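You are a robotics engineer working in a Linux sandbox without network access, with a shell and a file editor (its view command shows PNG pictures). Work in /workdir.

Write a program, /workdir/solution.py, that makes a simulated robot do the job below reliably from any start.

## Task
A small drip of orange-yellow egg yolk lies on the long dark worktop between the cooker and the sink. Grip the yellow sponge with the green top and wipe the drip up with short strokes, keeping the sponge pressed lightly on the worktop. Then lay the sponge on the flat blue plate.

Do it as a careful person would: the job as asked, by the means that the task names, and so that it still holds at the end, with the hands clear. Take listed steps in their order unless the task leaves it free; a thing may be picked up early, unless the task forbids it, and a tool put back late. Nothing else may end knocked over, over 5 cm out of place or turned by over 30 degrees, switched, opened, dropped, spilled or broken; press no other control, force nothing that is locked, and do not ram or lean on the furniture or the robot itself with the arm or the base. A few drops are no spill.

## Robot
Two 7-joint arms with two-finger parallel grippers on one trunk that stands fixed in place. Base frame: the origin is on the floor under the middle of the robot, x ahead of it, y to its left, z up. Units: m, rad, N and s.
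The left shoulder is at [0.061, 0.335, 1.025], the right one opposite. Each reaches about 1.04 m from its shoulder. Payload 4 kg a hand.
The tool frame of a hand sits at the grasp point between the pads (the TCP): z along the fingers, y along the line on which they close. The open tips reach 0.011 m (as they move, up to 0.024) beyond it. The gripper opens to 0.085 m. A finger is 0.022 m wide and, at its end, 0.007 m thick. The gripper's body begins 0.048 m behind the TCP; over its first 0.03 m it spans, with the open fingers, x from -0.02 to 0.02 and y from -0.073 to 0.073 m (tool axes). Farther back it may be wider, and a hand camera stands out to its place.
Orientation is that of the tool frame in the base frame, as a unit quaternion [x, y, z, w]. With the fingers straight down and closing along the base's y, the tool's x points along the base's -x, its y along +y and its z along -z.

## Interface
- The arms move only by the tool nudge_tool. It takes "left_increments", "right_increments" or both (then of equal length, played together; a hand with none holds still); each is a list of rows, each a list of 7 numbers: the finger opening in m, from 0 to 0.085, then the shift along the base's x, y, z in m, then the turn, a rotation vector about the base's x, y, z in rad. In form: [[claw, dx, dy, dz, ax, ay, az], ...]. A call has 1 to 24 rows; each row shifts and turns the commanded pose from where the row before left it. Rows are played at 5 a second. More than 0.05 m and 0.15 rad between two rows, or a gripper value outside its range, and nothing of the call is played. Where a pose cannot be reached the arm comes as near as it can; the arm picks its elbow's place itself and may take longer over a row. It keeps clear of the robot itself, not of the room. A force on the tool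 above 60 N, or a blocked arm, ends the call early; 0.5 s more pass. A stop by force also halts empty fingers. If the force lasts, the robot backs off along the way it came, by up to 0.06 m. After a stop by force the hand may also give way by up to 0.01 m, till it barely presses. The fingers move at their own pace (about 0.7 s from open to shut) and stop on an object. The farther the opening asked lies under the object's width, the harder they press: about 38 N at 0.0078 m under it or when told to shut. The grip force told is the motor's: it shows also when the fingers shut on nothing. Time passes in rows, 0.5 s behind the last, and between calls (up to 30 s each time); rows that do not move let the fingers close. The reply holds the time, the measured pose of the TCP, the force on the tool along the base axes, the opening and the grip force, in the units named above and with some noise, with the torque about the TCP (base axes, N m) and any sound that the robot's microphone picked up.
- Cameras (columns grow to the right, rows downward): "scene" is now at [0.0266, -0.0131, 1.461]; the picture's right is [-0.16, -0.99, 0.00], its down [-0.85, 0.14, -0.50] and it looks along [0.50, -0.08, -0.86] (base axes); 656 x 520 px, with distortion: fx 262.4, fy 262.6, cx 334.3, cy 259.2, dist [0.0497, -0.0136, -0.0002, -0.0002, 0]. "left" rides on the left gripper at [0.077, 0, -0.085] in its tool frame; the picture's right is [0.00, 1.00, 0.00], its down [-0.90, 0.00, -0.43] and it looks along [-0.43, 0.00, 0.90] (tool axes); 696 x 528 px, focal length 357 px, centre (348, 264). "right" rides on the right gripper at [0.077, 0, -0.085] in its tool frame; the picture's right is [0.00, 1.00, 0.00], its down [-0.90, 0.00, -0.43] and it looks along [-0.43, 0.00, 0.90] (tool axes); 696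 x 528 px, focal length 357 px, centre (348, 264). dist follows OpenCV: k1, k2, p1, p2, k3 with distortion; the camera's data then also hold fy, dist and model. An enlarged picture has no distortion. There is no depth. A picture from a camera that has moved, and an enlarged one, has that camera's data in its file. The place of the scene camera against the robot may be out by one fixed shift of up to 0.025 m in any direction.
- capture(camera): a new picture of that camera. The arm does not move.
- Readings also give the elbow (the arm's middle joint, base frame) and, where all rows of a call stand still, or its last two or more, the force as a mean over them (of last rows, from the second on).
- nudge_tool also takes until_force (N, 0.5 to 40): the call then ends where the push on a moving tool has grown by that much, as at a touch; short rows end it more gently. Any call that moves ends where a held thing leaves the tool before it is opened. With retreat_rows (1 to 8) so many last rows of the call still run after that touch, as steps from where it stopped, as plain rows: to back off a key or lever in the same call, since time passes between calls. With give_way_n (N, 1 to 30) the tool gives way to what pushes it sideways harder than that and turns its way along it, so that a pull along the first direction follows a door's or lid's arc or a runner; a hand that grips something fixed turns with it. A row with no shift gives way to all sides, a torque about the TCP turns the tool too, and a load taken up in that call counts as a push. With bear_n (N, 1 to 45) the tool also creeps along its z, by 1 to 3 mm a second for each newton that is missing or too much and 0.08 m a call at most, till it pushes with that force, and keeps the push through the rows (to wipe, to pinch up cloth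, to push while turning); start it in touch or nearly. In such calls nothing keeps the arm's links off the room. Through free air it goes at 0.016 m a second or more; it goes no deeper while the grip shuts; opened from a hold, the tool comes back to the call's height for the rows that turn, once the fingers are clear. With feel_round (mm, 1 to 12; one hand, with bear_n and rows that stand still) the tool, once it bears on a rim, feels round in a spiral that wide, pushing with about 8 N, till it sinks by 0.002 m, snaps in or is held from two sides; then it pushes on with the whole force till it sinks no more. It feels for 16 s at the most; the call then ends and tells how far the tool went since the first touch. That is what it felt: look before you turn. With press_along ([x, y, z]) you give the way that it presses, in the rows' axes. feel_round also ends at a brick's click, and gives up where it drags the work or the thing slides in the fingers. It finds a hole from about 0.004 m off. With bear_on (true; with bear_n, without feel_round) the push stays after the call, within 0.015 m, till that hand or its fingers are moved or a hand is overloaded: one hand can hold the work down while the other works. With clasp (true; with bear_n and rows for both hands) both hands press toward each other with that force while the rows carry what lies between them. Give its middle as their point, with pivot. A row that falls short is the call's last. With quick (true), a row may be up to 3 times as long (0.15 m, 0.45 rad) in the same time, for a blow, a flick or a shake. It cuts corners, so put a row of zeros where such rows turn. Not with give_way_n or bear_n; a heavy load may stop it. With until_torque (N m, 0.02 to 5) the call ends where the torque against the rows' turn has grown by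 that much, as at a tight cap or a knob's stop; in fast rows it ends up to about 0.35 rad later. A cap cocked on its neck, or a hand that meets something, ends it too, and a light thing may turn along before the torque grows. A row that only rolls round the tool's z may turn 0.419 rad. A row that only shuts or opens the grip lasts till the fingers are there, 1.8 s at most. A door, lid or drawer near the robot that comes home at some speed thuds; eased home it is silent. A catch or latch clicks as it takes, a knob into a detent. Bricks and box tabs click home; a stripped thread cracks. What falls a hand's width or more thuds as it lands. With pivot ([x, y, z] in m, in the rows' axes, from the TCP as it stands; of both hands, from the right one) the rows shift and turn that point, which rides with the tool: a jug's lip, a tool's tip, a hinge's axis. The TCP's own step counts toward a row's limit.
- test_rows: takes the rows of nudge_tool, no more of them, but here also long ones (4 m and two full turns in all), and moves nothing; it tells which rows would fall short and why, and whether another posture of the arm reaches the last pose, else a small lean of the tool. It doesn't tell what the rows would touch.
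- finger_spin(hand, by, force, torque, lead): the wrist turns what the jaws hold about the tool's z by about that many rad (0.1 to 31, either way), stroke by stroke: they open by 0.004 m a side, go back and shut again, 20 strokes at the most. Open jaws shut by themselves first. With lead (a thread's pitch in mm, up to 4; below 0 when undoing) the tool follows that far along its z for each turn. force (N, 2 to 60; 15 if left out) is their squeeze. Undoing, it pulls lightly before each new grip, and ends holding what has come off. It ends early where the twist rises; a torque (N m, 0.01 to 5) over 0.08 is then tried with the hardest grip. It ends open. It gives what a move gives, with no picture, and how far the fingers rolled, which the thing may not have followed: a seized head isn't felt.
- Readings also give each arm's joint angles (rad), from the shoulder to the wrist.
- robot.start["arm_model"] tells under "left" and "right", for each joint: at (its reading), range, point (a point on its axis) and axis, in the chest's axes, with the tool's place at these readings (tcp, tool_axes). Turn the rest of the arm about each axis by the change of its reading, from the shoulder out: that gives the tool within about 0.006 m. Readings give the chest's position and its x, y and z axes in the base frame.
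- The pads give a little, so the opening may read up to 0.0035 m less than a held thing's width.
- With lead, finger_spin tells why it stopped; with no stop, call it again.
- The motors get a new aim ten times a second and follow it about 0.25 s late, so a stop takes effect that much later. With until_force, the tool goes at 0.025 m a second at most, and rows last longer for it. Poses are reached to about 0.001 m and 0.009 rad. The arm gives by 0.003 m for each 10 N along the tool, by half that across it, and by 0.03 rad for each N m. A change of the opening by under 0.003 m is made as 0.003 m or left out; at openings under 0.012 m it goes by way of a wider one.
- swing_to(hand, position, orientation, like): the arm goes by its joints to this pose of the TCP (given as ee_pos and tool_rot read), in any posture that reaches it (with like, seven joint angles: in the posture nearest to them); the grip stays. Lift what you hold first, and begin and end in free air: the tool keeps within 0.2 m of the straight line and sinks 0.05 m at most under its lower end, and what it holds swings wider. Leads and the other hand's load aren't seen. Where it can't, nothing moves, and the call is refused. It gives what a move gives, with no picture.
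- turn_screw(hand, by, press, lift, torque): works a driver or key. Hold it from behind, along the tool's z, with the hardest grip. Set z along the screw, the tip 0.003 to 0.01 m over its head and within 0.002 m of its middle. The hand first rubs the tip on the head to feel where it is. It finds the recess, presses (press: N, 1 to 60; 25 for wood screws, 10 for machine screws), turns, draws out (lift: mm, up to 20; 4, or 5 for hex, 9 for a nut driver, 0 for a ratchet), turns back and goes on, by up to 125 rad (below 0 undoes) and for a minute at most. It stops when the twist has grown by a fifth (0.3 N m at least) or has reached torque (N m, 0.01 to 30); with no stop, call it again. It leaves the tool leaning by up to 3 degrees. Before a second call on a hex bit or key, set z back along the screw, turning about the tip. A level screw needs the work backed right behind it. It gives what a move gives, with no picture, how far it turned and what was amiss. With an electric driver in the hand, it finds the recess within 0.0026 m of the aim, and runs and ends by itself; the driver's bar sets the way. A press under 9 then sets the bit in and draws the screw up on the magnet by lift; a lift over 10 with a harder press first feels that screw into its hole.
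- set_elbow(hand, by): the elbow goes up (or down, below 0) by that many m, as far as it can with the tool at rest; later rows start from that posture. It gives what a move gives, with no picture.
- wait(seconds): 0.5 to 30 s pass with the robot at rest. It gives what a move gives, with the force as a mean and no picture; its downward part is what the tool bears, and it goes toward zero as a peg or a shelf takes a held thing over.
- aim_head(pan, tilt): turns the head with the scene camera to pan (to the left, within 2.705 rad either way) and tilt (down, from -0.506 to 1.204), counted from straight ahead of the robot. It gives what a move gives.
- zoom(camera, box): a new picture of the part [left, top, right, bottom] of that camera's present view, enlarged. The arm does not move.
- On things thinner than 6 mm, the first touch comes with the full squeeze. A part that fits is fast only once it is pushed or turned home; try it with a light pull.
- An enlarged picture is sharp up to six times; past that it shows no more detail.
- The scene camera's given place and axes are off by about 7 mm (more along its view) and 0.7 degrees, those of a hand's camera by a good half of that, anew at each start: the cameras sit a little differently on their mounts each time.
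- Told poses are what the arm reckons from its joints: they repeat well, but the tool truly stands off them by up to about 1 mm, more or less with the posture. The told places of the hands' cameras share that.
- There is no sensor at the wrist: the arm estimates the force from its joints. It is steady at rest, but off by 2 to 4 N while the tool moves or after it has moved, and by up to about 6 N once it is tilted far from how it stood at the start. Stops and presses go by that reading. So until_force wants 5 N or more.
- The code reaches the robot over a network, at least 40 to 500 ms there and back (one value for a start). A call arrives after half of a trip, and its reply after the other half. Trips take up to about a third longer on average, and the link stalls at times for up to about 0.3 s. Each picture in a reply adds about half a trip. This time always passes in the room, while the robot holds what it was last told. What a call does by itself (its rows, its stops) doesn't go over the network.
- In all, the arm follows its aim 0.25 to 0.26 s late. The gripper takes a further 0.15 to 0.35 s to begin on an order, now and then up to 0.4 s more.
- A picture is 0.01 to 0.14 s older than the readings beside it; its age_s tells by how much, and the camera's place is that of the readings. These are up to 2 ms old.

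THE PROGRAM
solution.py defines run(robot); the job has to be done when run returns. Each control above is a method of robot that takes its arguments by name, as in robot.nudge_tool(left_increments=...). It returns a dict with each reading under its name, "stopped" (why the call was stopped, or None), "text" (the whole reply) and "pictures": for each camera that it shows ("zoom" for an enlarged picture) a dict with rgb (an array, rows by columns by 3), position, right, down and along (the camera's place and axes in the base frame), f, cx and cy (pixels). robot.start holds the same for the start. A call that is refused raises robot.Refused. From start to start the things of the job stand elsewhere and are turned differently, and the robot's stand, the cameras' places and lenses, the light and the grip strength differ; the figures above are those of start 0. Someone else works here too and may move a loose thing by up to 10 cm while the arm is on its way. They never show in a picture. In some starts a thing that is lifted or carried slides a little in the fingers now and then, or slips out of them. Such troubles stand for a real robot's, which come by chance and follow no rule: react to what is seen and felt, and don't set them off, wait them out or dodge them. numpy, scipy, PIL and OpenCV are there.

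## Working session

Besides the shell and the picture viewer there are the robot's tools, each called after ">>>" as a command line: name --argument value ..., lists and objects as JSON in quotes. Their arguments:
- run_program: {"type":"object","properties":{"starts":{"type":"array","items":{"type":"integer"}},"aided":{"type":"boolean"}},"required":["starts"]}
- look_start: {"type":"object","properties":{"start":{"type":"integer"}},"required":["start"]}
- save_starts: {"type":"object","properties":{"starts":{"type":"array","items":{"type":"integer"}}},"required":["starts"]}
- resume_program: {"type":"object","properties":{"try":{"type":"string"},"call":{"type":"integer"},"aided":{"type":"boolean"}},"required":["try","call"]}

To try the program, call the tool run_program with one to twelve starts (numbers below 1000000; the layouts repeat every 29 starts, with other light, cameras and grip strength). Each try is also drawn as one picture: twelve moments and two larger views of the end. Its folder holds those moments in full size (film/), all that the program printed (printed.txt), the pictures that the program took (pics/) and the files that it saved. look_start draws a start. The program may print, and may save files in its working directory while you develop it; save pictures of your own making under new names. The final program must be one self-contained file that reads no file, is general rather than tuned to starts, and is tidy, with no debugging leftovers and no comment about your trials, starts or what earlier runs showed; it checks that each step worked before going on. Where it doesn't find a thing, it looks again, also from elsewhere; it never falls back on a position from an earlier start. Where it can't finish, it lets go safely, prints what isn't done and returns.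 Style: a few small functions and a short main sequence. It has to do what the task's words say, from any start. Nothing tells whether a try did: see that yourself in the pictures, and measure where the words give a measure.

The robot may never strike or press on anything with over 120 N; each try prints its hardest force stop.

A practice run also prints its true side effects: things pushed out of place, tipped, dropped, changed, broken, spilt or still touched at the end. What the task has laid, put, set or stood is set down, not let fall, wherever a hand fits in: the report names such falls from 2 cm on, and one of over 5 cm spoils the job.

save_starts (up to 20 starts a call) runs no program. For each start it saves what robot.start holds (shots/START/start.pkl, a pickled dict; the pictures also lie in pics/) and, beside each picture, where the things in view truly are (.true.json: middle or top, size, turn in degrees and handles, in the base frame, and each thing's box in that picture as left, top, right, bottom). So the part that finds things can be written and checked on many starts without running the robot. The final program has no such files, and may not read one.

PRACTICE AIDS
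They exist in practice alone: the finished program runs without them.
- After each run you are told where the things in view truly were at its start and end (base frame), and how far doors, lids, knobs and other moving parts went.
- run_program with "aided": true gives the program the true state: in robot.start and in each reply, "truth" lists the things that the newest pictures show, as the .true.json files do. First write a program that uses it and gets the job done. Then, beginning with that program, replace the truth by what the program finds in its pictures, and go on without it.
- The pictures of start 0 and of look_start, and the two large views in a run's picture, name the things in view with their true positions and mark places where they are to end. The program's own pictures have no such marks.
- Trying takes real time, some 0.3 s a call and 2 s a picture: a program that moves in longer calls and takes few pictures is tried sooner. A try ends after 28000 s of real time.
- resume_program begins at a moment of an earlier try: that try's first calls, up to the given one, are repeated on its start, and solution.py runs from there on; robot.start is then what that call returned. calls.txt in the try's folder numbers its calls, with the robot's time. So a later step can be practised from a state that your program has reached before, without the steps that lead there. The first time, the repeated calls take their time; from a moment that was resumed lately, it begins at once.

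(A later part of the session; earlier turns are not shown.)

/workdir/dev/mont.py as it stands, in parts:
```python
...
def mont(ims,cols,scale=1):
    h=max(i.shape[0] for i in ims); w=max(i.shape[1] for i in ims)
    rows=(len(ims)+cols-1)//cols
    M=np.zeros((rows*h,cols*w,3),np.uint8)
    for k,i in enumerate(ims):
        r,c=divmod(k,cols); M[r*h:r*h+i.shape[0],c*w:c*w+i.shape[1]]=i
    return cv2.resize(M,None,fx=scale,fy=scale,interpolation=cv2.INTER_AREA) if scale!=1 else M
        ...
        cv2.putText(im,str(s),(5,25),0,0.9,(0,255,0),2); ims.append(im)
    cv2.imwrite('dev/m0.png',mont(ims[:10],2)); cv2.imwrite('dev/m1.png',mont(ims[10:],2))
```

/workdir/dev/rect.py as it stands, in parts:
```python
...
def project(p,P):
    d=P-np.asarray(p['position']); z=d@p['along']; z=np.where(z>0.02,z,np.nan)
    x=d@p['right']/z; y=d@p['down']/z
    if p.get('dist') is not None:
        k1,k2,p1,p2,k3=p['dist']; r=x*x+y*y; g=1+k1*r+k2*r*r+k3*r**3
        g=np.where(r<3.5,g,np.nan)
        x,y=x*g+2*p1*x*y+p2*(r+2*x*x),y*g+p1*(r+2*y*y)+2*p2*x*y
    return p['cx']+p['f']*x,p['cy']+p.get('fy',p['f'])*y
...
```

View /workdir/runs/002_start0/film.png

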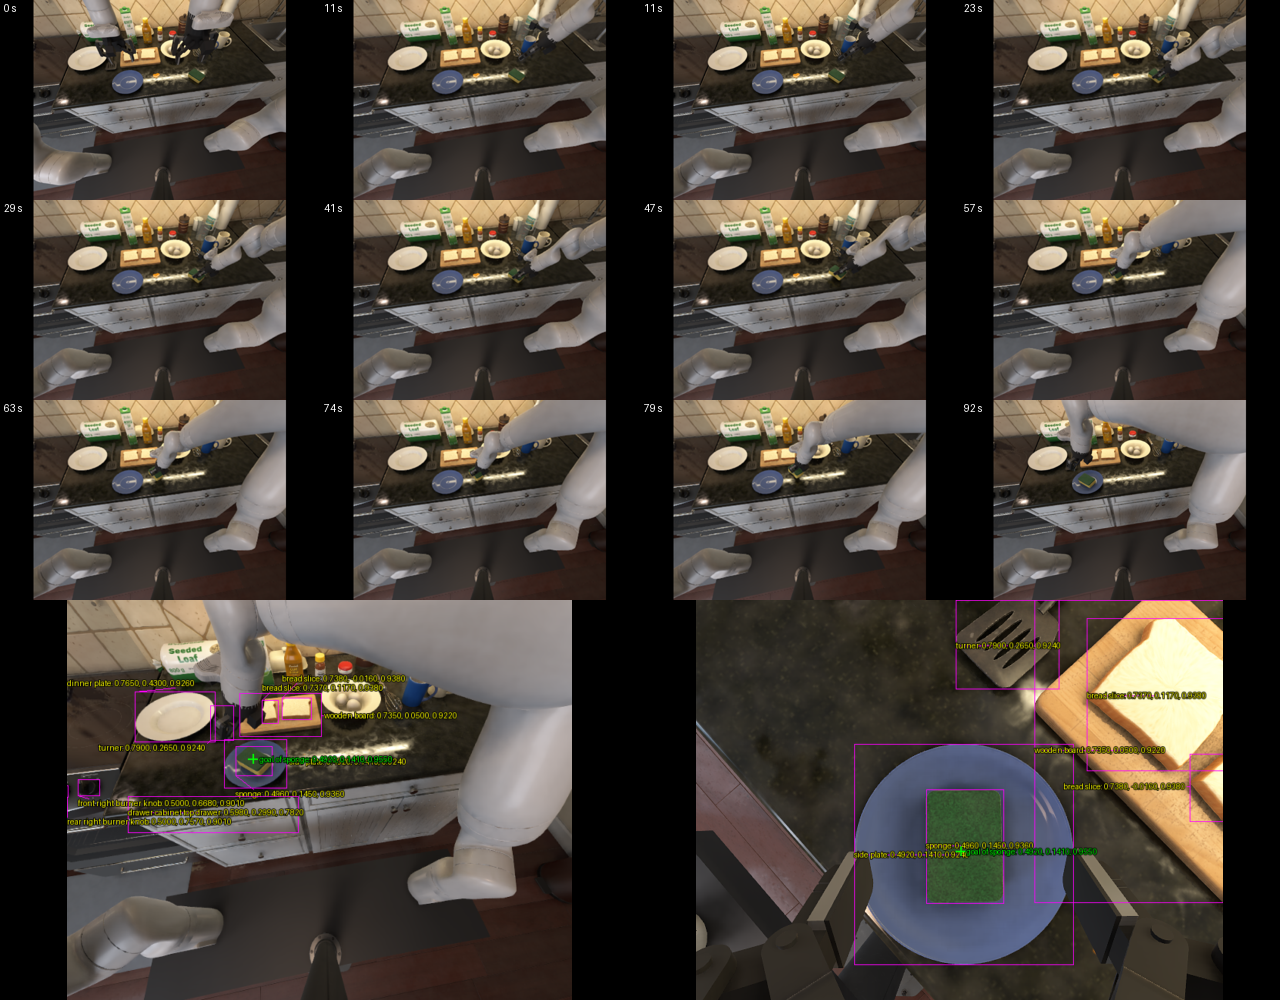

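```bash
cd /workdir; cat > dev/pm.py <<'E'
import sys,glob,cv2,os
from mont import mont
# pm.py run cols scale [names...]
run,cols,sc=sys.argv[1],int(sys.argv[2]),float(sys.argv[3])
d=glob.glob(f'runs/{run}*')[0]
fs=sorted(glob.glob(d+'/pics/*.png'))
if len(sys.argv)>4: fs=[f for n in sys.argv[4:] for f in fs if n in os.path.basename(f)]
ims=[]
for f in fs:
    im=cv2.imread(f); s=696/im.shape[1]; im=cv2.resize(im,None,fx=s,fy=s)[:560]
    cv2.putText(im,os.path.basename(f)[:-4],(5,25),0,0.9,(0,255,0),2); ims.append(im)
cv2.imwrite('dev/m0.png',mont(ims,cols,sc))
E
python3 dev/pm.py 002 3 0.7 006 009 011 022 023 040 044 055 056 066 067 083; cat runs/002_start0/pics/023_zoom.json; head -12 runs/002_start0/calls.txt | cut -c1-200
```

```text
{"position": [0.0266, -0.0131, 1.461], "right": [-0.1573, -0.9876, 0.0], "down": [-0.8532, 0.1359, -0.5036], "along": [0.4973, -0.0792, -0.8639], "f": 1532.3, "cx": -195.1, "cy": 631.5, "age_s": 0.024}1 5.4 s nudge_tool
2 6.6 s nudge_tool
3 11.2 s nudge_tool
4 11.3 s capture
5 11.4 s capture
6 12.7 s nudge_tool
7 12.8 s capture
8 14.2 s nudge_tool
9 14.3 s capture
10 16.5 s nudge_tool
11 18.5 s nudge_tool
12 20.5 s nudge_tool
```

View /workdir/dev/m0.png

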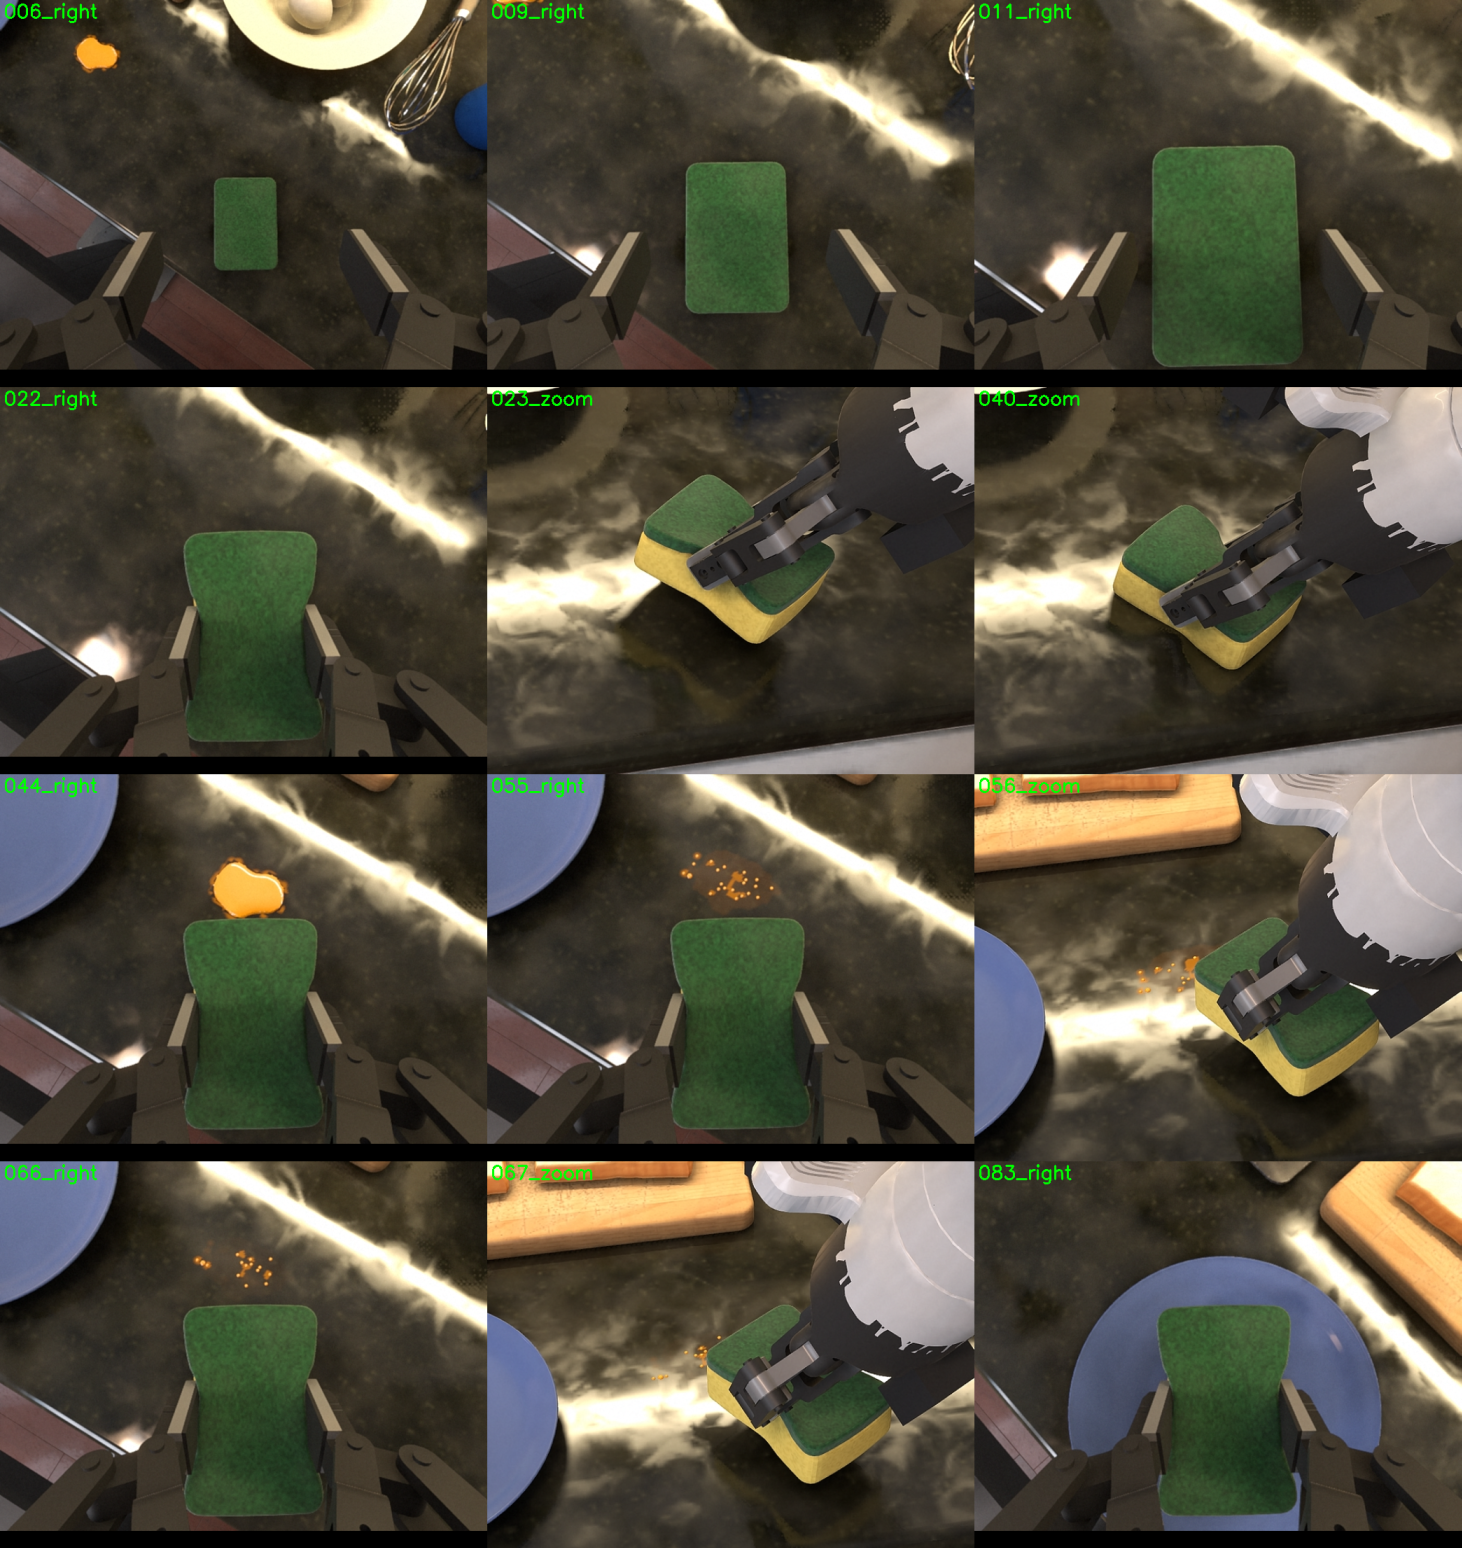

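```bash
cd /workdir; python3 - <<'E'
import cv2,numpy as np
ims=[cv2.imread(f'runs/002_start0/pics/{n}_right.png')[90:230,250:450] for n in('044','055','066','076')]
cv2.imwrite('dev/m0.png',cv2.resize(np.vstack([np.hstack(ims[:2]),np.hstack(ims[2:])]),None,fx=3,fy=3,interpolation=cv2.INTER_CUBIC))
E
ls runs/002_start0/film; cat runs/002_start0/pics/022_right.json
```

```text
00_0s.png
01_11s.png
02_11s.png
03_23s.png
04_29s.png
05_41s.png
06_47s.png
07_57s.png
08_63s.png
09_74s.png
10_79s.png
11_92s.png
{"position": [0.4818, -0.3035, 1.0883], "right": [0.5675, -0.8234, -0.0014], "down": [-0.8209, -0.5657, -0.0779], "along": [0.0634, 0.0453, -0.997], "f": 357.2, "cx": 348.0, "cy": 264.0, "age_s": 0.016}
```

View /workdir/dev/m0.png

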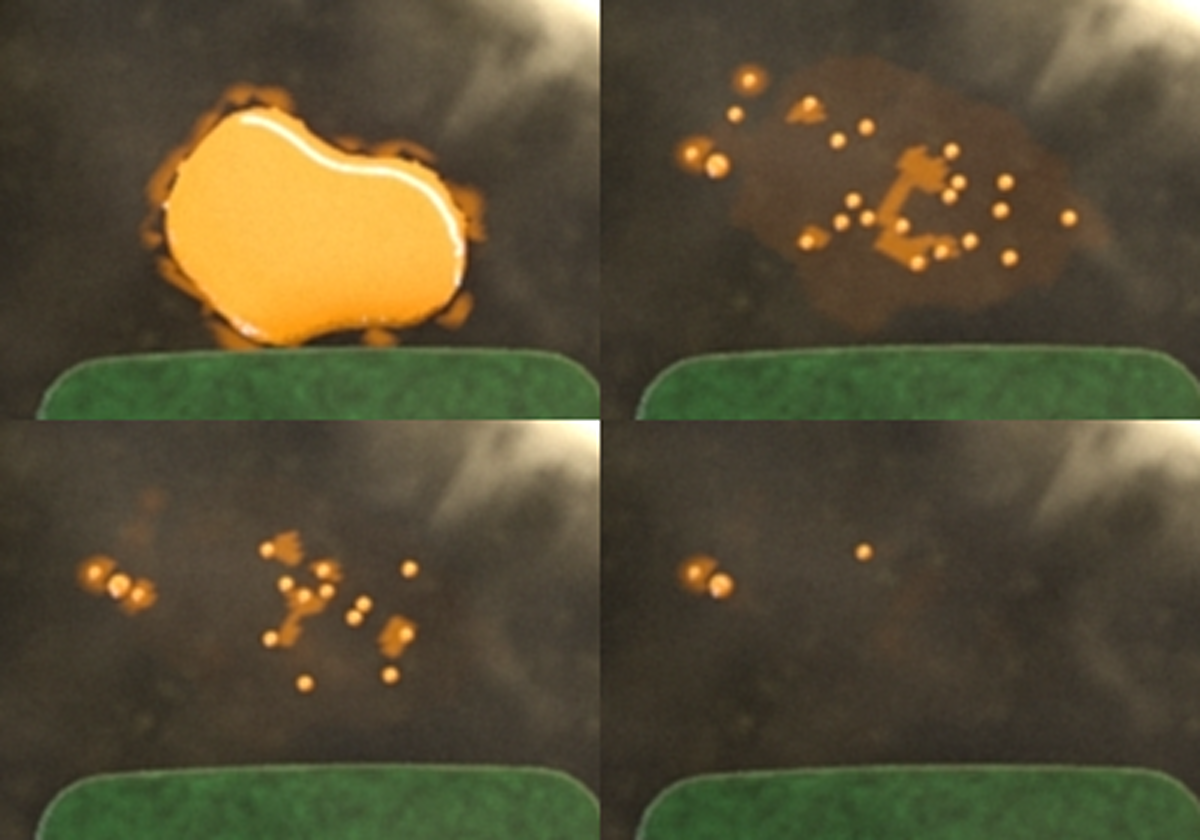

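>>> save_starts --starts '[29,30,31,32,33,34,35,36,37,38,39,40,41,42,43,44,45,46,47,48]'

```text
shots/29: start.pkl, pics/000_scene.true.json, pics/000_right.true.json, pics/000_left.true.json
shots/30: start.pkl, pics/000_scene.true.json, pics/000_right.true.json, pics/000_left.true.json
shots/31: start.pkl, pics/000_scene.true.json, pics/000_right.true.json, pics/000_left.true.json
shots/32: start.pkl, pics/000_scene.true.json, pics/000_right.true.json, pics/000_left.true.json
shots/33: start.pkl, pics/000_scene.true.json, pics/000_right.true.json, pics/000_left.true.json
shots/34: start.pkl, pics/000_scene.true.json, pics/000_right.true.json, pics/000_left.true.json
shots/35: start.pkl, pics/000_scene.true.json, pics/000_right.true.json, pics/000_left.true.json
shots/36: start.pkl, pics/000_scene.true.json, pics/000_right.true.json, pics/000_left.true.json
shots/37: start.pkl, pics/000_scene.true.json, pics/000_right.true.json, pics/000_left.true.json
shots/38: start.pkl, pics/000_scene.true.json, pics/000_right.true.json, pics/000_left.true.json
shots/39: start.pkl, pics/000_scene.true.json, pics/000_right.true.json, pics/000_left.true.json
shots/40: start.pkl, pics/000_scene.true.json, pics/000_right.true.json, pics/000_left.true.json
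shots/41: start.pkl, pics/000_scene.true.json, pics/000_right.true.json, pics/000_left.true.json
shots/42: start.pkl, pics/000_scene.true.json, pics/000_right.true.json, pics/000_left.true.json
shots/43: start.pkl, pics/000_scene.true.json, pics/000_right.true.json, pics/000_left.true.json
shots/44: start.pkl, pics/000_scene.true.json, pics/000_right.true.json, pics/000_left.true.json
shots/45: start.pkl, pics/000_scene.true.json, pics/000_right.true.json, pics/000_left.true.json
shots/46: start.pkl, pics/000_scene.true.json, pics/000_right.true.json, pics/000_left.true.json
shots/47: start.pkl, pics/000_scene.true.json, pics/000_right.true.json, pics/000_left.true.json
shots/48: start.pkl, pics/000_scene.true.json, pics/000_right.true.json, pics/000_left.true.json
```

>>> save_starts --starts '[2900,2901,2902,2903,2904,2905,2906,2907,2908,2909,2910,2911,2912,2913,2914,2915,2916,2917,2918,2919]'

```text
shots/2900: start.pkl, pics/000_scene.true.json, pics/000_right.true.json, pics/000_left.true.json
shots/2901: start.pkl, pics/000_scene.true.json, pics/000_right.true.json, pics/000_left.true.json
shots/2902: start.pkl, pics/000_scene.true.json, pics/000_right.true.json, pics/000_left.true.json
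shots/2903: start.pkl, pics/000_scene.true.json, pics/000_right.true.json, pics/000_left.true.json
shots/2904: start.pkl, pics/000_scene.true.json, pics/000_right.true.json, pics/000_left.true.json
shots/2905: start.pkl, pics/000_scene.true.json, pics/000_right.true.json, pics/000_left.true.json
shots/2906: start.pkl, pics/000_scene.true.json, pics/000_right.true.json, pics/000_left.true.json
shots/2907: start.pkl, pics/000_scene.true.json, pics/000_right.true.json, pics/000_left.true.json
shots/2908: start.pkl, pics/000_scene.true.json, pics/000_right.true.json, pics/000_left.true.json
shots/2909: start.pkl, pics/000_scene.true.json, pics/000_right.true.json, pics/000_left.true.json
shots/2910: start.pkl, pics/000_scene.true.json, pics/000_right.true.json, pics/000_left.true.json
shots/2911: start.pkl, pics/000_scene.true.json, pics/000_right.true.json, pics/000_left.true.json
shots/2912: start.pkl, pics/000_scene.true.json, pics/000_right.true.json, pics/000_left.true.json
shots/2913: start.pkl, pics/000_scene.true.json, pics/000_right.true.json, pics/000_left.true.json
shots/2914: start.pkl, pics/000_scene.true.json, pics/000_right.true.json, pics/000_left.true.json
shots/2915: start.pkl, pics/000_scene.true.json, pics/000_right.true.json, pics/000_left.true.json
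shots/2916: start.pkl, pics/000_scene.true.json, pics/000_right.true.json, pics/000_left.true.json
shots/2917: start.pkl, pics/000_scene.true.json, pics/000_right.true.json, pics/000_left.true.json
shots/2918: start.pkl, pics/000_scene.true.json, pics/000_right.true.json, pics/000_left.true.json
shots/2919: start.pkl, pics/000_scene.true.json, pics/000_right.true.json, pics/000_left.true.json
```

```bash
cd /workdir; cat > dev/col.py <<'E'
import pickle,os,cv2,numpy as np,json
from rect import project
S={'sponge':[],'plate':[]}
for s in sorted(map(int,os.listdir('shots'))):
    d=pickle.load(open(f'shots/{s}/start.pkl','rb'))
    for c in('scene','right','left'):
        T={x['name']:x for x in json.load(open(f'shots/{s}/pics/000_{c}.true.json'))['things']}
        p=d['pictures'][c]; h=cv2.cvtColor(cv2.blur(p['rgb'],(3,3)),cv2.COLOR_RGB2HSV)
        for n,k,z,r,lo,hi in(('sponge','sponge',.946,.02,35,95),('side plate','plate',.925,.06,95,140)):
            if n in T:
                P=np.r_[T[n]['centre'][:2],z]+np.c_[np.random.uniform(-r,r,(200,2)),np.zeros(200)]
                u,v=project(p,P); ok=(u>0)&(v>0)&(u<h.shape[1]-1)&(v<h.shape[0]-1)
                q=h[v[ok].astype(int),u[ok].astype(int)]
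                q=q[(q[:,0]>lo)&(q[:,0]<hi)&(q[:,1]>50)]
                if len(q)>120: S[k].append(np.median(q,axis=0))
    if s<2 or s in(29,30,2900,2901): print(s,json.load(open(f'shots/{s}/pics/000_scene.true.json'))['things'][0]['centre'],d['right_ee_pos'])
for k,v in S.items(): print(k,len(v),np.percentile(v,[0,5,50,95,100],axis=0).T)
E
python3 dev/col.py
```

```text
0 [0.466, -0.315, 0.93] [0.3352, -0.1708, 1.1796]
1 [0.657, -0.3, 0.93] [0.4154, -0.1983, 1.1479]
29 [0.466, -0.315, 0.93] [0.3285, -0.1833, 1.2259]
30 [0.657, -0.3, 0.93] [0.298, -0.5841, 1.1016]
2900 [0.466, -0.315, 0.93] [0.3066, -0.2184, 1.2138]
2901 [0.657, -0.3, 0.93] [0.2967, -0.5844, 1.1492]
sponge 128 [[ 44.    48.    53.    56.    60.  ]
 [ 72.    86.4  102.   112.   119.  ]
 [ 56.    61.35  75.   101.65 124.  ]]
plate 128 [[109.   111.   113.   114.65 116.  ]
 [ 64.    72.35  92.   108.   152.  ]
 [ 79.    86.35 105.   127.   145.  ]]
```

```bash
cd /workdir; cat > dev/src.py <<'E'
"""Wipe a drip of egg yolk off the worktop with the sponge, then lay the sponge on the blue plate.

The hands work leaning away from their shoulders: that lengthens their reach and makes their
cameras look straight down. A hand's pose is thus a point and a heading (the way it leans).
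"""
import cv2
import numpy as np
from scipy.optimize import least_squares
from scipy.spatial.transform import Rotation

WORKTOP = 0.914                        # height of the worktop
SPONGE = (0.09, 0.06, 0.032)           # length, width, thickness
PLATE_RADIUS, PLATE_RIM = 0.1, 0.02
GRIP_Z = WORKTOP + SPONGE[2]           # TCP height for a grip that leaves the sole free
CARRY_Z = GRIP_Z + 0.045
LOOK_Z = GRIP_Z + 0.11
PARK_Z = GRIP_Z + 0.18
LEAN = np.radians(30)
OPEN, SQUEEZE = 0.085, 0.047
PRESS = 4.5                            # N on the worktop while wiping
SPRING = 1000.0                        # N/m of sponge and arm together
STROKE = 0.04
LANES = (0.0, 0.0, 0.014, -0.014, 0.0)
ATTEMPTS = 7

GREEN = ((37, 50, 30), (80, 255, 210))  # HSV bounds
BLUE = ((102, 40, 40), (126, 190, 230))
ORANGE = ((8, 130, 110), (22, 255, 255))
MAP_CORNER, MAP_SIZE, MM = np.array([0.2, -0.85]), (700, 1700), 0.001


class Setback(Exception):
    """A step did not work; the job is taken up again with a fresh look."""


def direction(heading):
    return np.array([np.cos(heading), np.sin(heading)])


def nearest_angle(angle, reference, period=2 * np.pi):
    return angle - period * np.round((angle - reference) / period)


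# ---------------------------------------------------------------- seeing

def overhead(picture, z):
    """The picture as an HSV map of the level plane at height z, one pixel to the millimetre."""
    lens = np.array([[picture["f"], 0, picture["cx"]],
                     [0, picture.get("fy", picture["f"]), picture["cy"]], [0, 0, 1]])
    rgb = np.ascontiguousarray(picture["rgb"])
    if picture.get("dist") is not None:
        rgb = cv2.undistort(rgb, lens, np.asarray(picture["dist"], float))
    axes = np.array([picture["right"], picture["down"], picture["along"]])
    plane = np.c_[[MM, 0, 0], [0, MM, 0], np.r_[MAP_CORNER, z] - picture["position"]]
    flat = cv2.warpPerspective(rgb, lens @ axes @ plane, MAP_SIZE,
                               flags=cv2.INTER_LINEAR | cv2.WARP_INVERSE_MAP)
    return cv2.cvtColor(flat, cv2.COLOR_RGB2HSV)


def outlines(hsv, colour, mend=cv2.MORPH_OPEN, size=5):
    """Outlines of the map's patches of that colour."""
    mask = cv2.morphologyEx(cv2.inRange(hsv, *colour), mend, np.ones((size, size), np.uint8))
    return cv2.findContours(mask, cv2.RETR_EXTERNAL, cv2.CHAIN_APPROX_NONE)[0]


def see_sponge(picture, z=GRIP_Z):
    """Middle and long-axis heading of the green top, taken to lie at height z, or None."""
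    best, least = None, 0.5
    for outline in outlines(overhead(picture, z), GREEN):
        middle, (a, b), turn = cv2.minAreaRect(outline)
        misfit = (abs(max(a, b) * MM / SPONGE[0] - 1) + abs(min(a, b) * MM / SPONGE[1] - 1)
                  + 1 - cv2.contourArea(outline) / max(a * b, 1))
        if misfit < least:
            heading = np.radians(turn if a > b else turn + 90)
            best, least = (MAP_CORNER + MM * np.array(middle), heading), misfit
    return best


def see_plate(picture):
    """Middle of the blue plate, from a circle fitted to what shows of its rim, or None."""
    patches = outlines(overhead(picture, WORKTOP + PLATE_RIM), BLUE)
    for outline in sorted(patches, key=cv2.contourArea, reverse=True):
        if cv2.contourArea(outline) * MM ** 2 < 0.8 * PLATE_RADIUS ** 2:
            break
        rim = cv2.convexHull(outline)[:, 0].astype(np.float32)
        middle, radius = cv2.minEnclosingCircle(rim)
        fit = least_squares(lambda c: np.linalg.norm(rim - c[:2], axis=1) - c[2],
                            [*middle, radius], loss="cauchy", f_scale=2)
        if abs(fit.x[2] * MM / PLATE_RADIUS - 1) < 0.15 and np.median(abs(fit.fun)) < 3:
            return MAP_CORNER + MM * fit.x[:2]
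    return None


def see_drip(picture):
    """Middle of the small orange patch that lies by itself on the worktop, or None."""
    hsv = overhead(picture, WORKTOP)
    other_things = cv2.inRange(hsv, (5, 100, 120), (35, 255, 255)) | cv2.inRange(hsv, *GREEN)
    drips = []
    for outline in outlines(hsv, ORANGE, cv2.MORPH_CLOSE, 9):
        middle, radius = cv2.minEnclosingCircle(outline)
        if 12 < radius < 40 and cv2.contourArea(cv2.convexHull(outline)) > radius ** 2:
            ring = cv2.circle(np.zeros_like(other_things), np.int32(middle).tolist(),
                              int(radius) + 15, 255, 20)
            if other_things[ring > 0].mean() < 0.08 * 255:
                drips.append(MAP_CORNER + MM * np.array(middle))
    return min(drips, key=np.linalg.norm, default=None)


def see_yolk(picture, spot):
    """Outline points of all the yolk, down to single specks, around the spot."""
    patches = [MAP_CORNER + MM * outline[:, 0]
               for outline in outlines(overhead(picture, WORKTOP), ORANGE, cv2.MORPH_CLOSE, 3)]
    near = [p for p in patches if len(p) > 1 and np.linalg.norm(p - spot, axis=1).max() < 0.085]
    return np.vstack([np.empty((0, 2)), *near])


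# ---------------------------------------------------------------- moving

def tool_turn(heading):
    """Orientation of a tool that leans toward that heading, its camera on top."""
    return Rotation.from_euler("ZYX", [heading, -LEAN, np.pi])


class Hand:
    """One arm, with its gripper, its camera and its newest readings."""

    def __init__(self, robot, side):
        self.robot, self.side, self.reply, self.claw = robot, side, robot.start, OPEN
        self.outward = 1 if side == "left" else -1
        model = robot.start["arm_model"][side]
        shoulder, elbow, wrist = np.array(model["point"])[[1, 3, 5]]
        self.shoulder = shoulder + robot.start["chest position"]
        self.span = np.linalg.norm(elbow - shoulder) + np.linalg.norm(wrist - elbow) - 0.025
        self.length = np.linalg.norm(model["tcp"] - wrist)

    def read(self, name):
        return np.array(self.reply[f"{self.side}_{name}"])

    def pose(self):
        """The TCP's place and the tool's heading."""
        closing = Rotation.from_quat(self.read("tool_rot")).apply([0, 1, 0])
        return self.read("ee_pos"), np.arctan2(closing[0], -closing[1])

    def bearing(self, xy):
        return np.arctan2(xy[1] - self.shoulder[1], xy[0] - self.shoulder[0])

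    def reaches(self, xy, heading=None):
        bearing = self.bearing(xy)
        heading = bearing if heading is None else nearest_angle(heading, bearing, np.pi)
        wrist = np.r_[xy, CARRY_Z] - tool_turn(heading).apply([0, 0, self.length])
        return np.linalg.norm(wrist - self.shoulder) < self.span

    def look(self):
        return self.robot.capture(camera=self.side)["pictures"][self.side]

    def play(self, steps, **options):
        """Play steps (a shift, maybe with a turn); True if they ended at a touch that was asked for."""
        rows = [[self.claw, *map(float, step), 0.0, 0.0, 0.0][:7] for step in steps]
        for first in range(0, len(rows), 24):
            increments = {f"{self.side}_increments": rows[first:first + 24]}
            self.reply = self.robot.nudge_tool(**increments, **options)
            stopped = self.reply["stopped"]
            if stopped and options and "as much as was asked" in stopped:
                return True
            if stopped:
                raise Setback(f"the {self.side} hand {stopped}")
        return False

    def go(self, xy, z, heading=None):
        """Move in a straight line, turning the way that keeps the wrist off its stop."""
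        (start, now), target = self.pose(), np.r_[xy, z]
        wound = -self.outward * self.read("joint angles")[6]
        now = nearest_angle(now, self.bearing(start) + wound)
        heading = now if heading is None else nearest_angle(heading, self.bearing(target))
        offset = (tool_turn(now).inv() * Rotation.from_quat(self.read("tool_rot"))).as_rotvec()
        angle = np.hypot(heading - now, np.linalg.norm(offset))
        count = int(max(np.linalg.norm(target - start) / 0.03, angle / 0.12)) + 1
        turns = [tool_turn(now + t * (heading - now)) * Rotation.from_rotvec((1 - t) * offset)
                 for t in np.linspace(0, 1, count + 1)]
        self.play([[*(target - start) / count, *(b * a.inv()).as_rotvec()]
                   for a, b in zip(turns, turns[1:])])
        if np.linalg.norm(self.read("ee_pos") - target) > 0.012:
            raise Setback(f"the {self.side} hand fell short of {target.round(3)}")

    def rise(self, z):
        place = self.read("ee_pos")
        if place[2] < z - 0.005:
            self.go(place[:2], z)

    def lower(self, z):
        """Go down gently to z at the lowest; True if something was touched on the way."""
        depth = self.read("ee_pos")[2] - z
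        count = int(abs(depth) / 0.004) + 1
        return self.play([[0, 0, -depth / count]] * count, until_force=5)

    def grip(self, opening):
        self.claw = opening
        self.play([[0, 0, 0]] * 3)

    def holds(self):
        return self.claw < OPEN and self.read("finger_force") > 1.5

    def park(self):
        """Draw back up and out to the side, clear of the work and of the head's view."""
        self.rise(CARRY_Z + 0.01)
        place, heading = self.pose()
        if place[2] < LOOK_Z - 0.005:
            self.go(place[:2] - 0.04 * direction(heading), LOOK_Z)
        rest = np.array([0.4, 0.55 * self.outward])
        if np.linalg.norm(place[:2] - rest) > 0.02:
            self.go(rest, PARK_Z, self.bearing(rest))


# ---------------------------------------------------------------- the steps

def views(robot, hands):
    """Pictures of the worktop from one place after another."""
    yield robot.capture(camera="scene")["pictures"]["scene"]
    for pan in (0.45, -0.45, 0.0):
        robot.aim_head(pan=pan, tilt=0.9)
        yield robot.capture(camera="scene")["pictures"]["scene"]
    for hand in hands:
        for x, y in ((0.48, 0.4), (0.52, 0.15), (0.5, -0.08)):
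            hand.go([x, y * hand.outward], PARK_Z, 0.0)
            yield hand.look()
        hand.park()


def survey(robot, hands, seers):
    """Look until each named thing has been seen; return their places by name."""
    found = dict.fromkeys(seers)
    for picture in views(robot, hands):
        found = {name: seers[name](picture) if place is None else place for name, place in found.items()}
        missing = [name for name, place in found.items() if place is None]
        if not missing:
            for hand in hands:
                hand.park()
            return found
    raise Setback("cannot see the " + " or the ".join(missing))


def sponge_offset(hand, picture):
    """Check that the sponge sits well in the hand; return its middle as seen from the TCP."""
    place, heading = hand.pose()
    sponge = see_sponge(picture, place[2] - 0.005)
    if not hand.holds() or sponge is None:
        raise Setback("the sponge is not held properly")
    offset = sponge[0] - place[:2]
    if np.linalg.norm(offset) > 0.025 or abs(np.sin(sponge[1] - heading)) > 0.35:
        raise Setback("the sponge has slid in the fingers")
    return offset


def pick_up(hand, sponge, plate):
    """Grip the sponge across its width, looking again before each stage of the way down."""
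    middle, heading = sponge[0], nearest_angle(sponge[1], hand.bearing(sponge[0]), np.pi)
    raised = np.interp(np.linalg.norm(middle - plate), [0.03, 0.08, 0.12, 0.15], [0.006, 0.014, 0.01, 0])
    hand.go(middle - 0.03 * direction(heading), LOOK_Z, heading)
    for _ in range(8):
        sponge = see_sponge(hand.look(), GRIP_Z + raised)
        if sponge is None:
            raise Setback("the sponge is not where it was")
        place, now = hand.pose()
        heading = nearest_angle(sponge[1], now, np.pi)
        aim = sponge[0] - 0.004 * direction(heading)
        down = place[2] < GRIP_Z + raised + 0.012
        if np.linalg.norm(aim - place[:2]) > (0.009 if down else 0.004) or abs(heading - now) > 0.12:
            hand.rise(CARRY_Z + raised)
            hand.go(aim, CARRY_Z + raised, heading)
        elif not down:
            if hand.lower(GRIP_Z + raised):
                hand.rise(hand.read("ee_pos")[2] + 0.006)
        else:
            hand.grip(SQUEEZE)
            hand.rise(CARRY_Z)
            sponge_offset(hand, hand.look())
            return
    raise Setback("the fingers did not get round the sponge")


def touch_down(hand, xy, heading):
    """Bring the held sponge down at xy; return the force reading with it still in the air."""
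    hand.go(xy, CARRY_Z, heading)
    hand.go(xy, CARRY_Z - 0.015)
    unloaded = hand.read("contact_force")[2]
    if not hand.lower(GRIP_Z - 0.006):
        raise Setback("the sponge touched nothing on the way down")
    return unloaded


def scrub(hand, xy):
    """Short strokes over xy in lanes side by side, keeping up a light press."""
    unloaded = touch_down(hand, xy, 0.0)
    if hand.read("ee_pos")[2] > GRIP_Z + 0.02:
        raise Setback("the sponge does not come down on the worktop")
    there_and_back = [[sign * STROKE / 4, 0, 0] for sign in (1, 1, -1, -1, -1, -1, 1, 1)]
    for shift in np.diff(LANES, prepend=0.0):
        lack = PRESS - (hand.read("contact_force")[2] - unloaded)
        room = max(hand.read("ee_pos")[2] - (GRIP_Z - 0.005), 0)
        sink = np.clip(lack / SPRING, -0.002, min(0.003, room))
        hand.play([[0, 0, -sink], [0, shift, 0]] + there_and_back * 2)
        if not hand.holds():
            raise Setback("the sponge came out of the fingers")
    hand.rise(CARRY_Z)


def look_beside(hand, spot, back, aside):
    """A picture of the spot past the held sponge, and the sponge's offset in the hand."""
    hand.go(spot + [-back, aside * hand.outward], CARRY_Z, 0.0)
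    picture = hand.look()
    return picture, sponge_offset(hand, picture)


def locate_drip(hand, guess):
    """The drip's place, from close by."""
    for back, aside in ((0.06, 0.09), (0.1, 0.0)):
        spot = see_drip(look_beside(hand, guess, back, aside)[0])
        if spot is not None:
            return spot
    raise Setback("the drip does not show from close by")


def wipe_up(hand, spot):
    """Wipe until no yolk shows round the spot from either of two sides."""
    for _ in range(8):
        for back, aside in ((0.04, 0.11), (0.1, 0.0)):
            picture, offset = look_beside(hand, spot, back, aside)
            yolk = see_yolk(picture, spot)
            if len(yolk):
                break
        else:
            return
        scrub(hand, np.median(yolk, axis=0) - offset)
    raise Setback("specks of yolk are left")


def lay_on_plate(hand, plate):
    """Set the sponge down in the middle of the plate, let go, and see that it lies there."""
    heading, aim = hand.bearing(plate), plate
    for _ in range(5):
        if not hand.reaches(plate, heading):
            raise Setback("the plate is beyond this hand's reach")
        hand.go(aim, CARRY_Z, heading)
        picture = hand.look()
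        plate = see_plate(picture)
        if plate is None:
            raise Setback("the plate is not where it was")
        aim = plate - sponge_offset(hand, picture)
        if np.linalg.norm(aim - hand.read("ee_pos")[:2]) < 0.01:
            break
    touch_down(hand, aim, heading)
    hand.grip(OPEN)
    hand.rise(CARRY_Z + 0.01)
    hand.go(aim - 0.04 * direction(heading), LOOK_Z)
    picture = hand.look()
    sponge, plate = see_sponge(picture, GRIP_Z + 0.006), see_plate(picture)
    if sponge is None or plate is None or np.linalg.norm(sponge[0] - plate) > 0.03:
        raise Setback("the sponge does not lie in the middle of the plate")


def let_go(hand, spot):
    """Set down what the hand holds (at the spot, if one is given), open it and draw back."""
    try:
        if hand.holds():
            place, heading = hand.pose()
            hand.rise(CARRY_Z)
            touch_down(hand, *((place[:2], heading) if spot is None else (spot, 0.0)))
    except (Setback, hand.robot.Refused) as trouble:
        print("While setting the sponge down:", trouble)
    try:
        if hand.claw < OPEN:
            hand.grip(OPEN)
        hand.park()
    except (Setback, hand.robot.Refused) as trouble:
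        print("While drawing back:", trouble)


def run(robot):
    hands = [Hand(robot, "right"), Hand(robot, "left")]
    spot, wiped = None, False
    for _ in range(ATTEMPTS):
        for hand in hands:
            let_go(hand, spot if wiped else None)
        try:
            seers = {"sponge": see_sponge, "plate": see_plate}
            seen = survey(robot, hands, seers if spot is not None else {**seers, "drip": see_drip})
            hand = max(hands, key=lambda h: (h.reaches(*seen["sponge"]), h.reaches(seen["plate"])))
            pick_up(hand, seen["sponge"], seen["plate"])
            if spot is None:
                spot = locate_drip(hand, seen["drip"])
            wipe_up(hand, spot)
            wiped = True
            lay_on_plate(hand, seen["plate"])
            hand.park()
            print("Done: the drip is wiped up and the sponge lies on the plate.")
            return
        except (Setback, robot.Refused) as trouble:
            print("Taking the job up again:", trouble)
    for hand in hands:
        let_go(hand, spot if wiped else None)
    print("Not done:", "laying" if wiped else "wiping up the drip and laying", "the sponge on the plate.")
E
cat > dev/shim.py <<'E'


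_run = run
class _Log:
    def __init__(s, r): s._r = r; s.start = r.start; s.Refused = r.Refused
    def __getattr__(s, n):
        f = getattr(s._r, n)
        def g(**k):
            import sys
            r = f(**k)
            fr = sys._getframe(1); names = []
            while fr and len(names) < 4 and fr.f_code.co_name != 'run':
                if fr.f_code.co_name != 'play': names.append(fr.f_code.co_name)
                fr = fr.f_back
            tag = '<'.join(names)
            if n == 'nudge_tool':
                h = 'left' if 'left_increments' in k else 'right'
                print('  %5.1f %s %s p%s F%s w%s g%s j%s %s' % (r['time_s'], h[0], tag, r[h+'_ee_pos'], r[h+'_contact_force'], r[h+'_gripper_width'], r[h+'_finger_force'], [round(x,1) for x in r[h+'_joint angles']], (r['stopped'] or '')[:75]))
                extra = [l for l in r['text'].split('\n') if not l.startswith(('left', 'right', 'time_s', 'chest', 'head', 'stopped'))]
                if extra: print('     TEXT', extra)
            else: print('        ', n, k, tag)
            return r
        return g
def run(robot): _run(_Log(robot))
E
cat > dev/t1.py <<'E'
import pickle,os,json,numpy as np,time
from src import *
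class R: pass
bad=0; D={}
for s in sorted(map(int,os.listdir('shots'))):
    d=pickle.load(open(f'shots/{s}/start.pkl','rb'))
    T={x['name']:x for c in('scene','left','right') for x in json.load(open(f'shots/{s}/pics/000_{c}.true.json'))['things']}
    c=np.array(T['sponge']['corners'])[:,:2]; e=max([c[1]-c[0],c[2]-c[1]],key=np.linalg.norm); th=np.arctan2(e[1],e[0])
    o=[]
    for c in('scene','right','left'):
        p=d['pictures'][c]; a=see_sponge(p); b=see_plate(p); y=see_drip(p)
        o.append(c[0]+': '+('   -  ' if a is None else '%2.0f/%3.0f'%(1e3*np.linalg.norm(a[0]-T['sponge']['centre'][:2]),np.degrees(nearest_angle(a[1]-th,0,np.pi))))+(' - ' if b is None else ' %2.0f'%(1e3*np.linalg.norm(b-T['side plate']['centre'][:2])))+(' -           ' if y is None else ' %.3f,%6.3f'%tuple(y)))
    r=R(); r.start=d; H=[Hand(r,'right'),Hand(r,'left')]
    k=[(h.reaches(T['sponge']['centre'][:2],th),h.reaches(T['side plate']['centre'][:2])) for h in H]
    w=[nearest_angle(h.pose()[1]-h.bearing(h.pose()[0]),-h.outward*h.read('joint angles')[6])+h.outward*h.read('joint angles')[6] for h in H]
    print(s,' | '.join(o),np.array(k,int).ravel(),np.round(w,1))
print(T.get('pasta bowl'))
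E
python3 dev/t1.py
```

```text
0 s: 22/ -1 18 0.555,-0.053 | r:  2/  0  4 0.529,-0.049 | l:    -    4 0.535,-0.050 [1 1 0 1] [-0.  -0.1]
1 s:    -   16 0.635,-0.092 | r:  7/ -1 -  0.637,-0.107 | l:    -   10 0.636,-0.109 [1 0 0 1] [ 0.2 -0.1]
2 s:  4/  1  6 0.534,-0.101 | r:  3/ -0  2 0.528,-0.102 | l:  8/ -0  3 0.533,-0.094 [1 1 1 1] [0. 0.]
3 s: 10/ -1 13 0.544,-0.110 | r:  0/ -1 -  0.530,-0.101 | l: 11/  0  5 0.524,-0.096 [1 1 1 1] [0.2 0. ]
4 s: 27/ -0 20 0.660,-0.053 | r:  7/ -0 -  0.630,-0.050 | l:    -   10 0.625,-0.051 [1 1 1 1] [ 0.2 -0.3]
5 s: 16/  0 17 0.594,-0.016 | r:  4/  0  9 0.578,-0.002 | l:  2/  1  4 0.586, 0.012 [1 1 1 1] [-0.  0.]
6 s: 26/  1 25 0.638,-0.025 | r:  4/  1  5 -            | l:    -    6 0.637,-0.047 [1 1 0 1] [ 0.5 -0. ]
7 s:  4/  0  5 0.538, 0.001 | r:  1/ -1 -  0.530,-0.003 | l:    -    2 -            [1 1 1 1] [0.1 0. ]
8 s:  6/  2 22 0.573,-0.099 | r:    -   -  -            | l:    -    5 0.577,-0.102 [1 0 0 1] [0.5 0. ]
9 s: 15/  0 11 0.623,-0.055 | r:  3/  1 -  0.637,-0.062 | l:    -    3 0.633,-0.056 [1 1 0 1] [ 0.4 -0.2]
10 s: 25/ -0 27 0.656,-0.042 | r: 10/ -0 -  -            | l:    -    7 0.636,-0.058 [1 0 1 1] [-0. -0.]
11 s:  7/ -1 14 0.536,-0.060 | r:  4/  1  6 0.527,-0.052 | l:    -    5 0.527,-0.048 [1 1 1 1] [-0. -0.]
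12 s: 15/ -0 23 0.576, 0.010 | r:  4/  0 -  0.587, 0.000 | l:    -    3 -            [1 0 1 1] [ 0.1 -0.1]
13 s: 13/  0  7 0.594,-0.051 | r:  1/ -0  5 0.586,-0.054 | l:    -    3 0.577,-0.048 [1 1 1 1] [-0.  -0.1]
14 s: 20/  0 25 0.566,-0.059 | r:  4/ -0 -  0.575,-0.048 | l:    -    9 0.577,-0.041 [1 0 1 1] [ 0.1 -0.5]
15 s: 40/-89 24 0.561,-0.051 | r: 18/ 89 -  0.583,-0.059 | l:    -    5 -            [1 1 0 1] [0.2 0. ]
16 s: 13/ -0  9 0.579,-0.059 | r:  7/  0 -  0.577,-0.047 | l:    -    5 0.589,-0.062 [1 1 1 1] [ 0.2 -0.3]
17 s:  2/ -0  7 0.584, 0.003 | r:  2/ -0  1 0.581,-0.006 | l:    -    3 0.584, 0.006 [1 1 1 1] [0. 0.]
18 s: 24/  2 27 0.628,-0.025 | r:  2/  0  1 0.633,-0.050 | l: 12/  0  1 0.631,-0.042 [1 1 1 1] [-0. -0.]
19 s: 18/ -0 28 0.627,-0.030 | r:  8/  1 -  0.633,-0.065 | l:  6/ -0  7 0.638,-0.048 [1 1 0 1] [ 0.3 -0. ]
29 s: 18/  1 23 0.549,-0.035 | r:  9/  0  3 0.531,-0.055 | l:    -    3 0.533,-0.053 [1 1 0 1] [-0. -0.]
30 s: 31/  1 23 0.657,-0.112 | r:    -   -  -            | l: 17/  0  9 -            [1 0 0 1] [-0.  0.]
31 s: 10/ -0 12 0.546,-0.108 | r:  4/ -0  9 0.534,-0.097 | l:    -    7 0.538,-0.107 [1 1 1 1] [-0.  -0.2]
32 s: 29/ -1 35 0.569,-0.108 | r:  5/ -1 -  0.526,-0.105 | l:    -   12 0.519,-0.102 [1 1 1 1] [0.1 0. ]
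33 s:  3/ -1  4 0.632,-0.053 | r:  0/  0 -  0.637,-0.063 | l:  5/  1  4 -            [1 1 1 1] [0.2 0. ]
34 s: 13/  1 18 0.596,-0.004 | r:  8/  1 18 0.576,-0.007 | l:  9/  0  8 0.588,-0.004 [1 1 1 1] [ 0.  -0.5]
35 s:  9/  2 13 0.624,-0.041 | r:    -   -  0.645,-0.063 | l:    -    4 -            [1 1 0 1] [ 0.4 -0.1]
36 s: 23/  0 27 0.524, 0.015 | r:  5/ -0 -  -            | l:    -    2 0.531, 0.002 [1 1 1 1] [-0. -0.]
37 s:  7/  2 13 0.575,-0.098 | r:    -   -  0.579,-0.098 | l:    -    4 0.579,-0.099 [1 0 0 1] [ 0.2 -0.1]
38 s:  1/ -0  7 0.633,-0.053 | r:  4/  1 12 0.630,-0.048 | l:    -    6 -            [1 1 0 1] [-0.  0.]
39 s: 10/ -1 15 0.627,-0.043 | r:  9/ -1 -  0.626,-0.055 | l:    -   10 0.635,-0.052 [1 0 1 1] [-0.  -0.2]
40 s: 18/ -1 10 0.542,-0.065 | r:  3/  0 -  0.528,-0.051 | l:    -    6 0.525,-0.049 [1 1 1 1] [ 0.2 -0.2]
41 s: 17/  0 10 0.577,-0.012 | r:  5/  1 -  0.583, 0.006 | l:    -    7 0.580, 0.000 [1 0 1 1] [-0. -0.]
42 s: 21/ -1 21 0.593,-0.033 | r:  1/ -0 10 0.588,-0.048 | l: 13/  1  4 -            [1 1 1 1] [-0. -0.]
43 s:  7/  1 15 0.587,-0.035 | r:  7/ -0 -  0.585,-0.054 | l:    -    4 0.587,-0.048 [1 0 1 1] [-0. -0.]
44 s:  8/ -2 15 0.591,-0.048 | r:    -   -  -            | l:    -    4 -            [1 1 0 1] [-0.1 -0.1]
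45 s: 22/  1 22 0.607,-0.045 | r:  1/ -1 -  -            | l:    -    3 0.578,-0.050 [1 1 1 1] [ 0.2 -0.1]
46 s: 20/ -1 20 0.602,-0.005 | r:  7/ -1  4 -            | l:    -    2 0.579,-0.008 [1 1 1 1] [-0.  -0.1]
47 s: 11/  1 20 0.643,-0.041 | r:  8/ -0 -  -            | l:    -    2 -            [1 1 1 1] [-0.1 -0.1]
48 s: 13/ -2 20 0.635,-0.036 | r:  9/  0  2 0.633,-0.057 | l: 23/ -1  2 -            [1 1 0 1] [-0.  0.]
2900 s: 12/ -1 11 0.541,-0.062 | r:  9/  0  7 0.538,-0.054 | l:    -    6 0.528,-0.054 [1 1 0 1] [ 0.2 -0.1]
2901 s: 14/ -0  3 0.640,-0.108 | r:    -   -  -            | l:    -   10 -            [1 0 0 1] [-0.  0.]
2902 s:  9/  0  5 0.530,-0.106 | r:  4/  0 -  0.532,-0.101 | l:  9/ -1  4 0.526,-0.095 [1 1 1 1] [0.3 0. ]
2903 s:  8/ -1 10 0.551,-0.098 | r:  6/ -1 -  0.534,-0.095 | l:    -    6 0.534,-0.113 [1 1 1 1] [-0. -0.]
2904 s: 18/ -0 12 0.621,-0.040 | r:  5/ -1 -  0.635,-0.048 | l:  5/  0  2 -            [1 1 1 1] [0.1 0. ]
2905 s:  5/  1 11 0.590,-0.000 | r:  1/  1  3 0.585,-0.001 | l:  7/ -1  9 0.592,-0.018 [1 1 1 1] [-0.  -0.4]
2906 s:    -    5 0.639,-0.060 | r:  8/  2  2 0.627,-0.050 | l:    -    5 -            [1 1 0 1] [ 0.1 -0.1]
2907 s: 15/ -0 18 0.531,-0.017 | r:  4/ -0 -  0.531, 0.003 | l:    -    3 0.531, 0.002 [1 1 1 1] [ 0.2 -0.2]
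2908 s:  6/  0  7 0.583,-0.102 | r:    -   -  0.589,-0.107 | l:    -    5 0.576,-0.095 [1 0 0 1] [ 0.5 -0.2]
2909 s:  4/  0  5 0.631,-0.051 | r:  5/  0 -  0.625,-0.064 | l:    -    7 -            [1 1 0 1] [0.1 0. ]
2910 s: 15/ -1  8 0.622,-0.060 | r:    -   -  0.585,-0.199 | l:    -    3 0.637,-0.054 [1 0 1 1] [ 0.  -0.1]
2911 s:  7/  1 12 0.547,-0.042 | r:  4/ -0 -  0.527,-0.050 | l:    -    7 0.531,-0.041 [1 1 1 1] [ 0.4 -0.1]
2912 s: 25/  0 17 0.563, 0.000 | r:  3/  1 -  0.578,-0.002 | l: 12/  1  6 -            [1 0 1 1] [-0.  0.]
2913 s: 10/ -0 15 0.575,-0.045 | r:  2/  0 10 0.572,-0.047 | l: 14/ -0  4 -            [1 1 1 1] [0.4 0. ]
2914 s:  9/ -0 11 0.595,-0.048 | r:  7/ -0 -  0.583,-0.045 | l:    -    2 0.584,-0.053 [1 0 1 1] [-0.  -0.1]
2915 s:    -   18 0.590,-0.041 | r:    -   -  0.579,-0.054 | l:    -    6 0.576,-0.044 [1 1 0 1] [-0.  -0.3]
2916 s:  6/  1 11 0.585,-0.049 | r:  2/  1  1 0.587,-0.051 | l: 10/  0  5 0.578,-0.036 [1 1 1 1] [-0. -0.]
2917 s: 18/ -1 10 0.594,-0.009 | r:  9/ -1 -  0.576, 0.002 | l:    -    8 0.579,-0.003 [1 1 1 1] [ 0.4 -0. ]
2918 s: 22/  2 20 0.649,-0.063 | r: 11/ -0 12 0.624,-0.064 | l:  7/ -1  9 -            [1 1 1 1] [0.2 0. ]
2919 s:    -   38 0.667,-0.044 | r:  6/ -1 -  0.645,-0.061 | l:  3/  0  4 0.633,-0.048 [1 1 0 1] [ 0.4 -0. ]
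None
```

```bash
cd /workdir; cat dev/src.py dev/shim.py > solution.py
```

```text
(no output)
```

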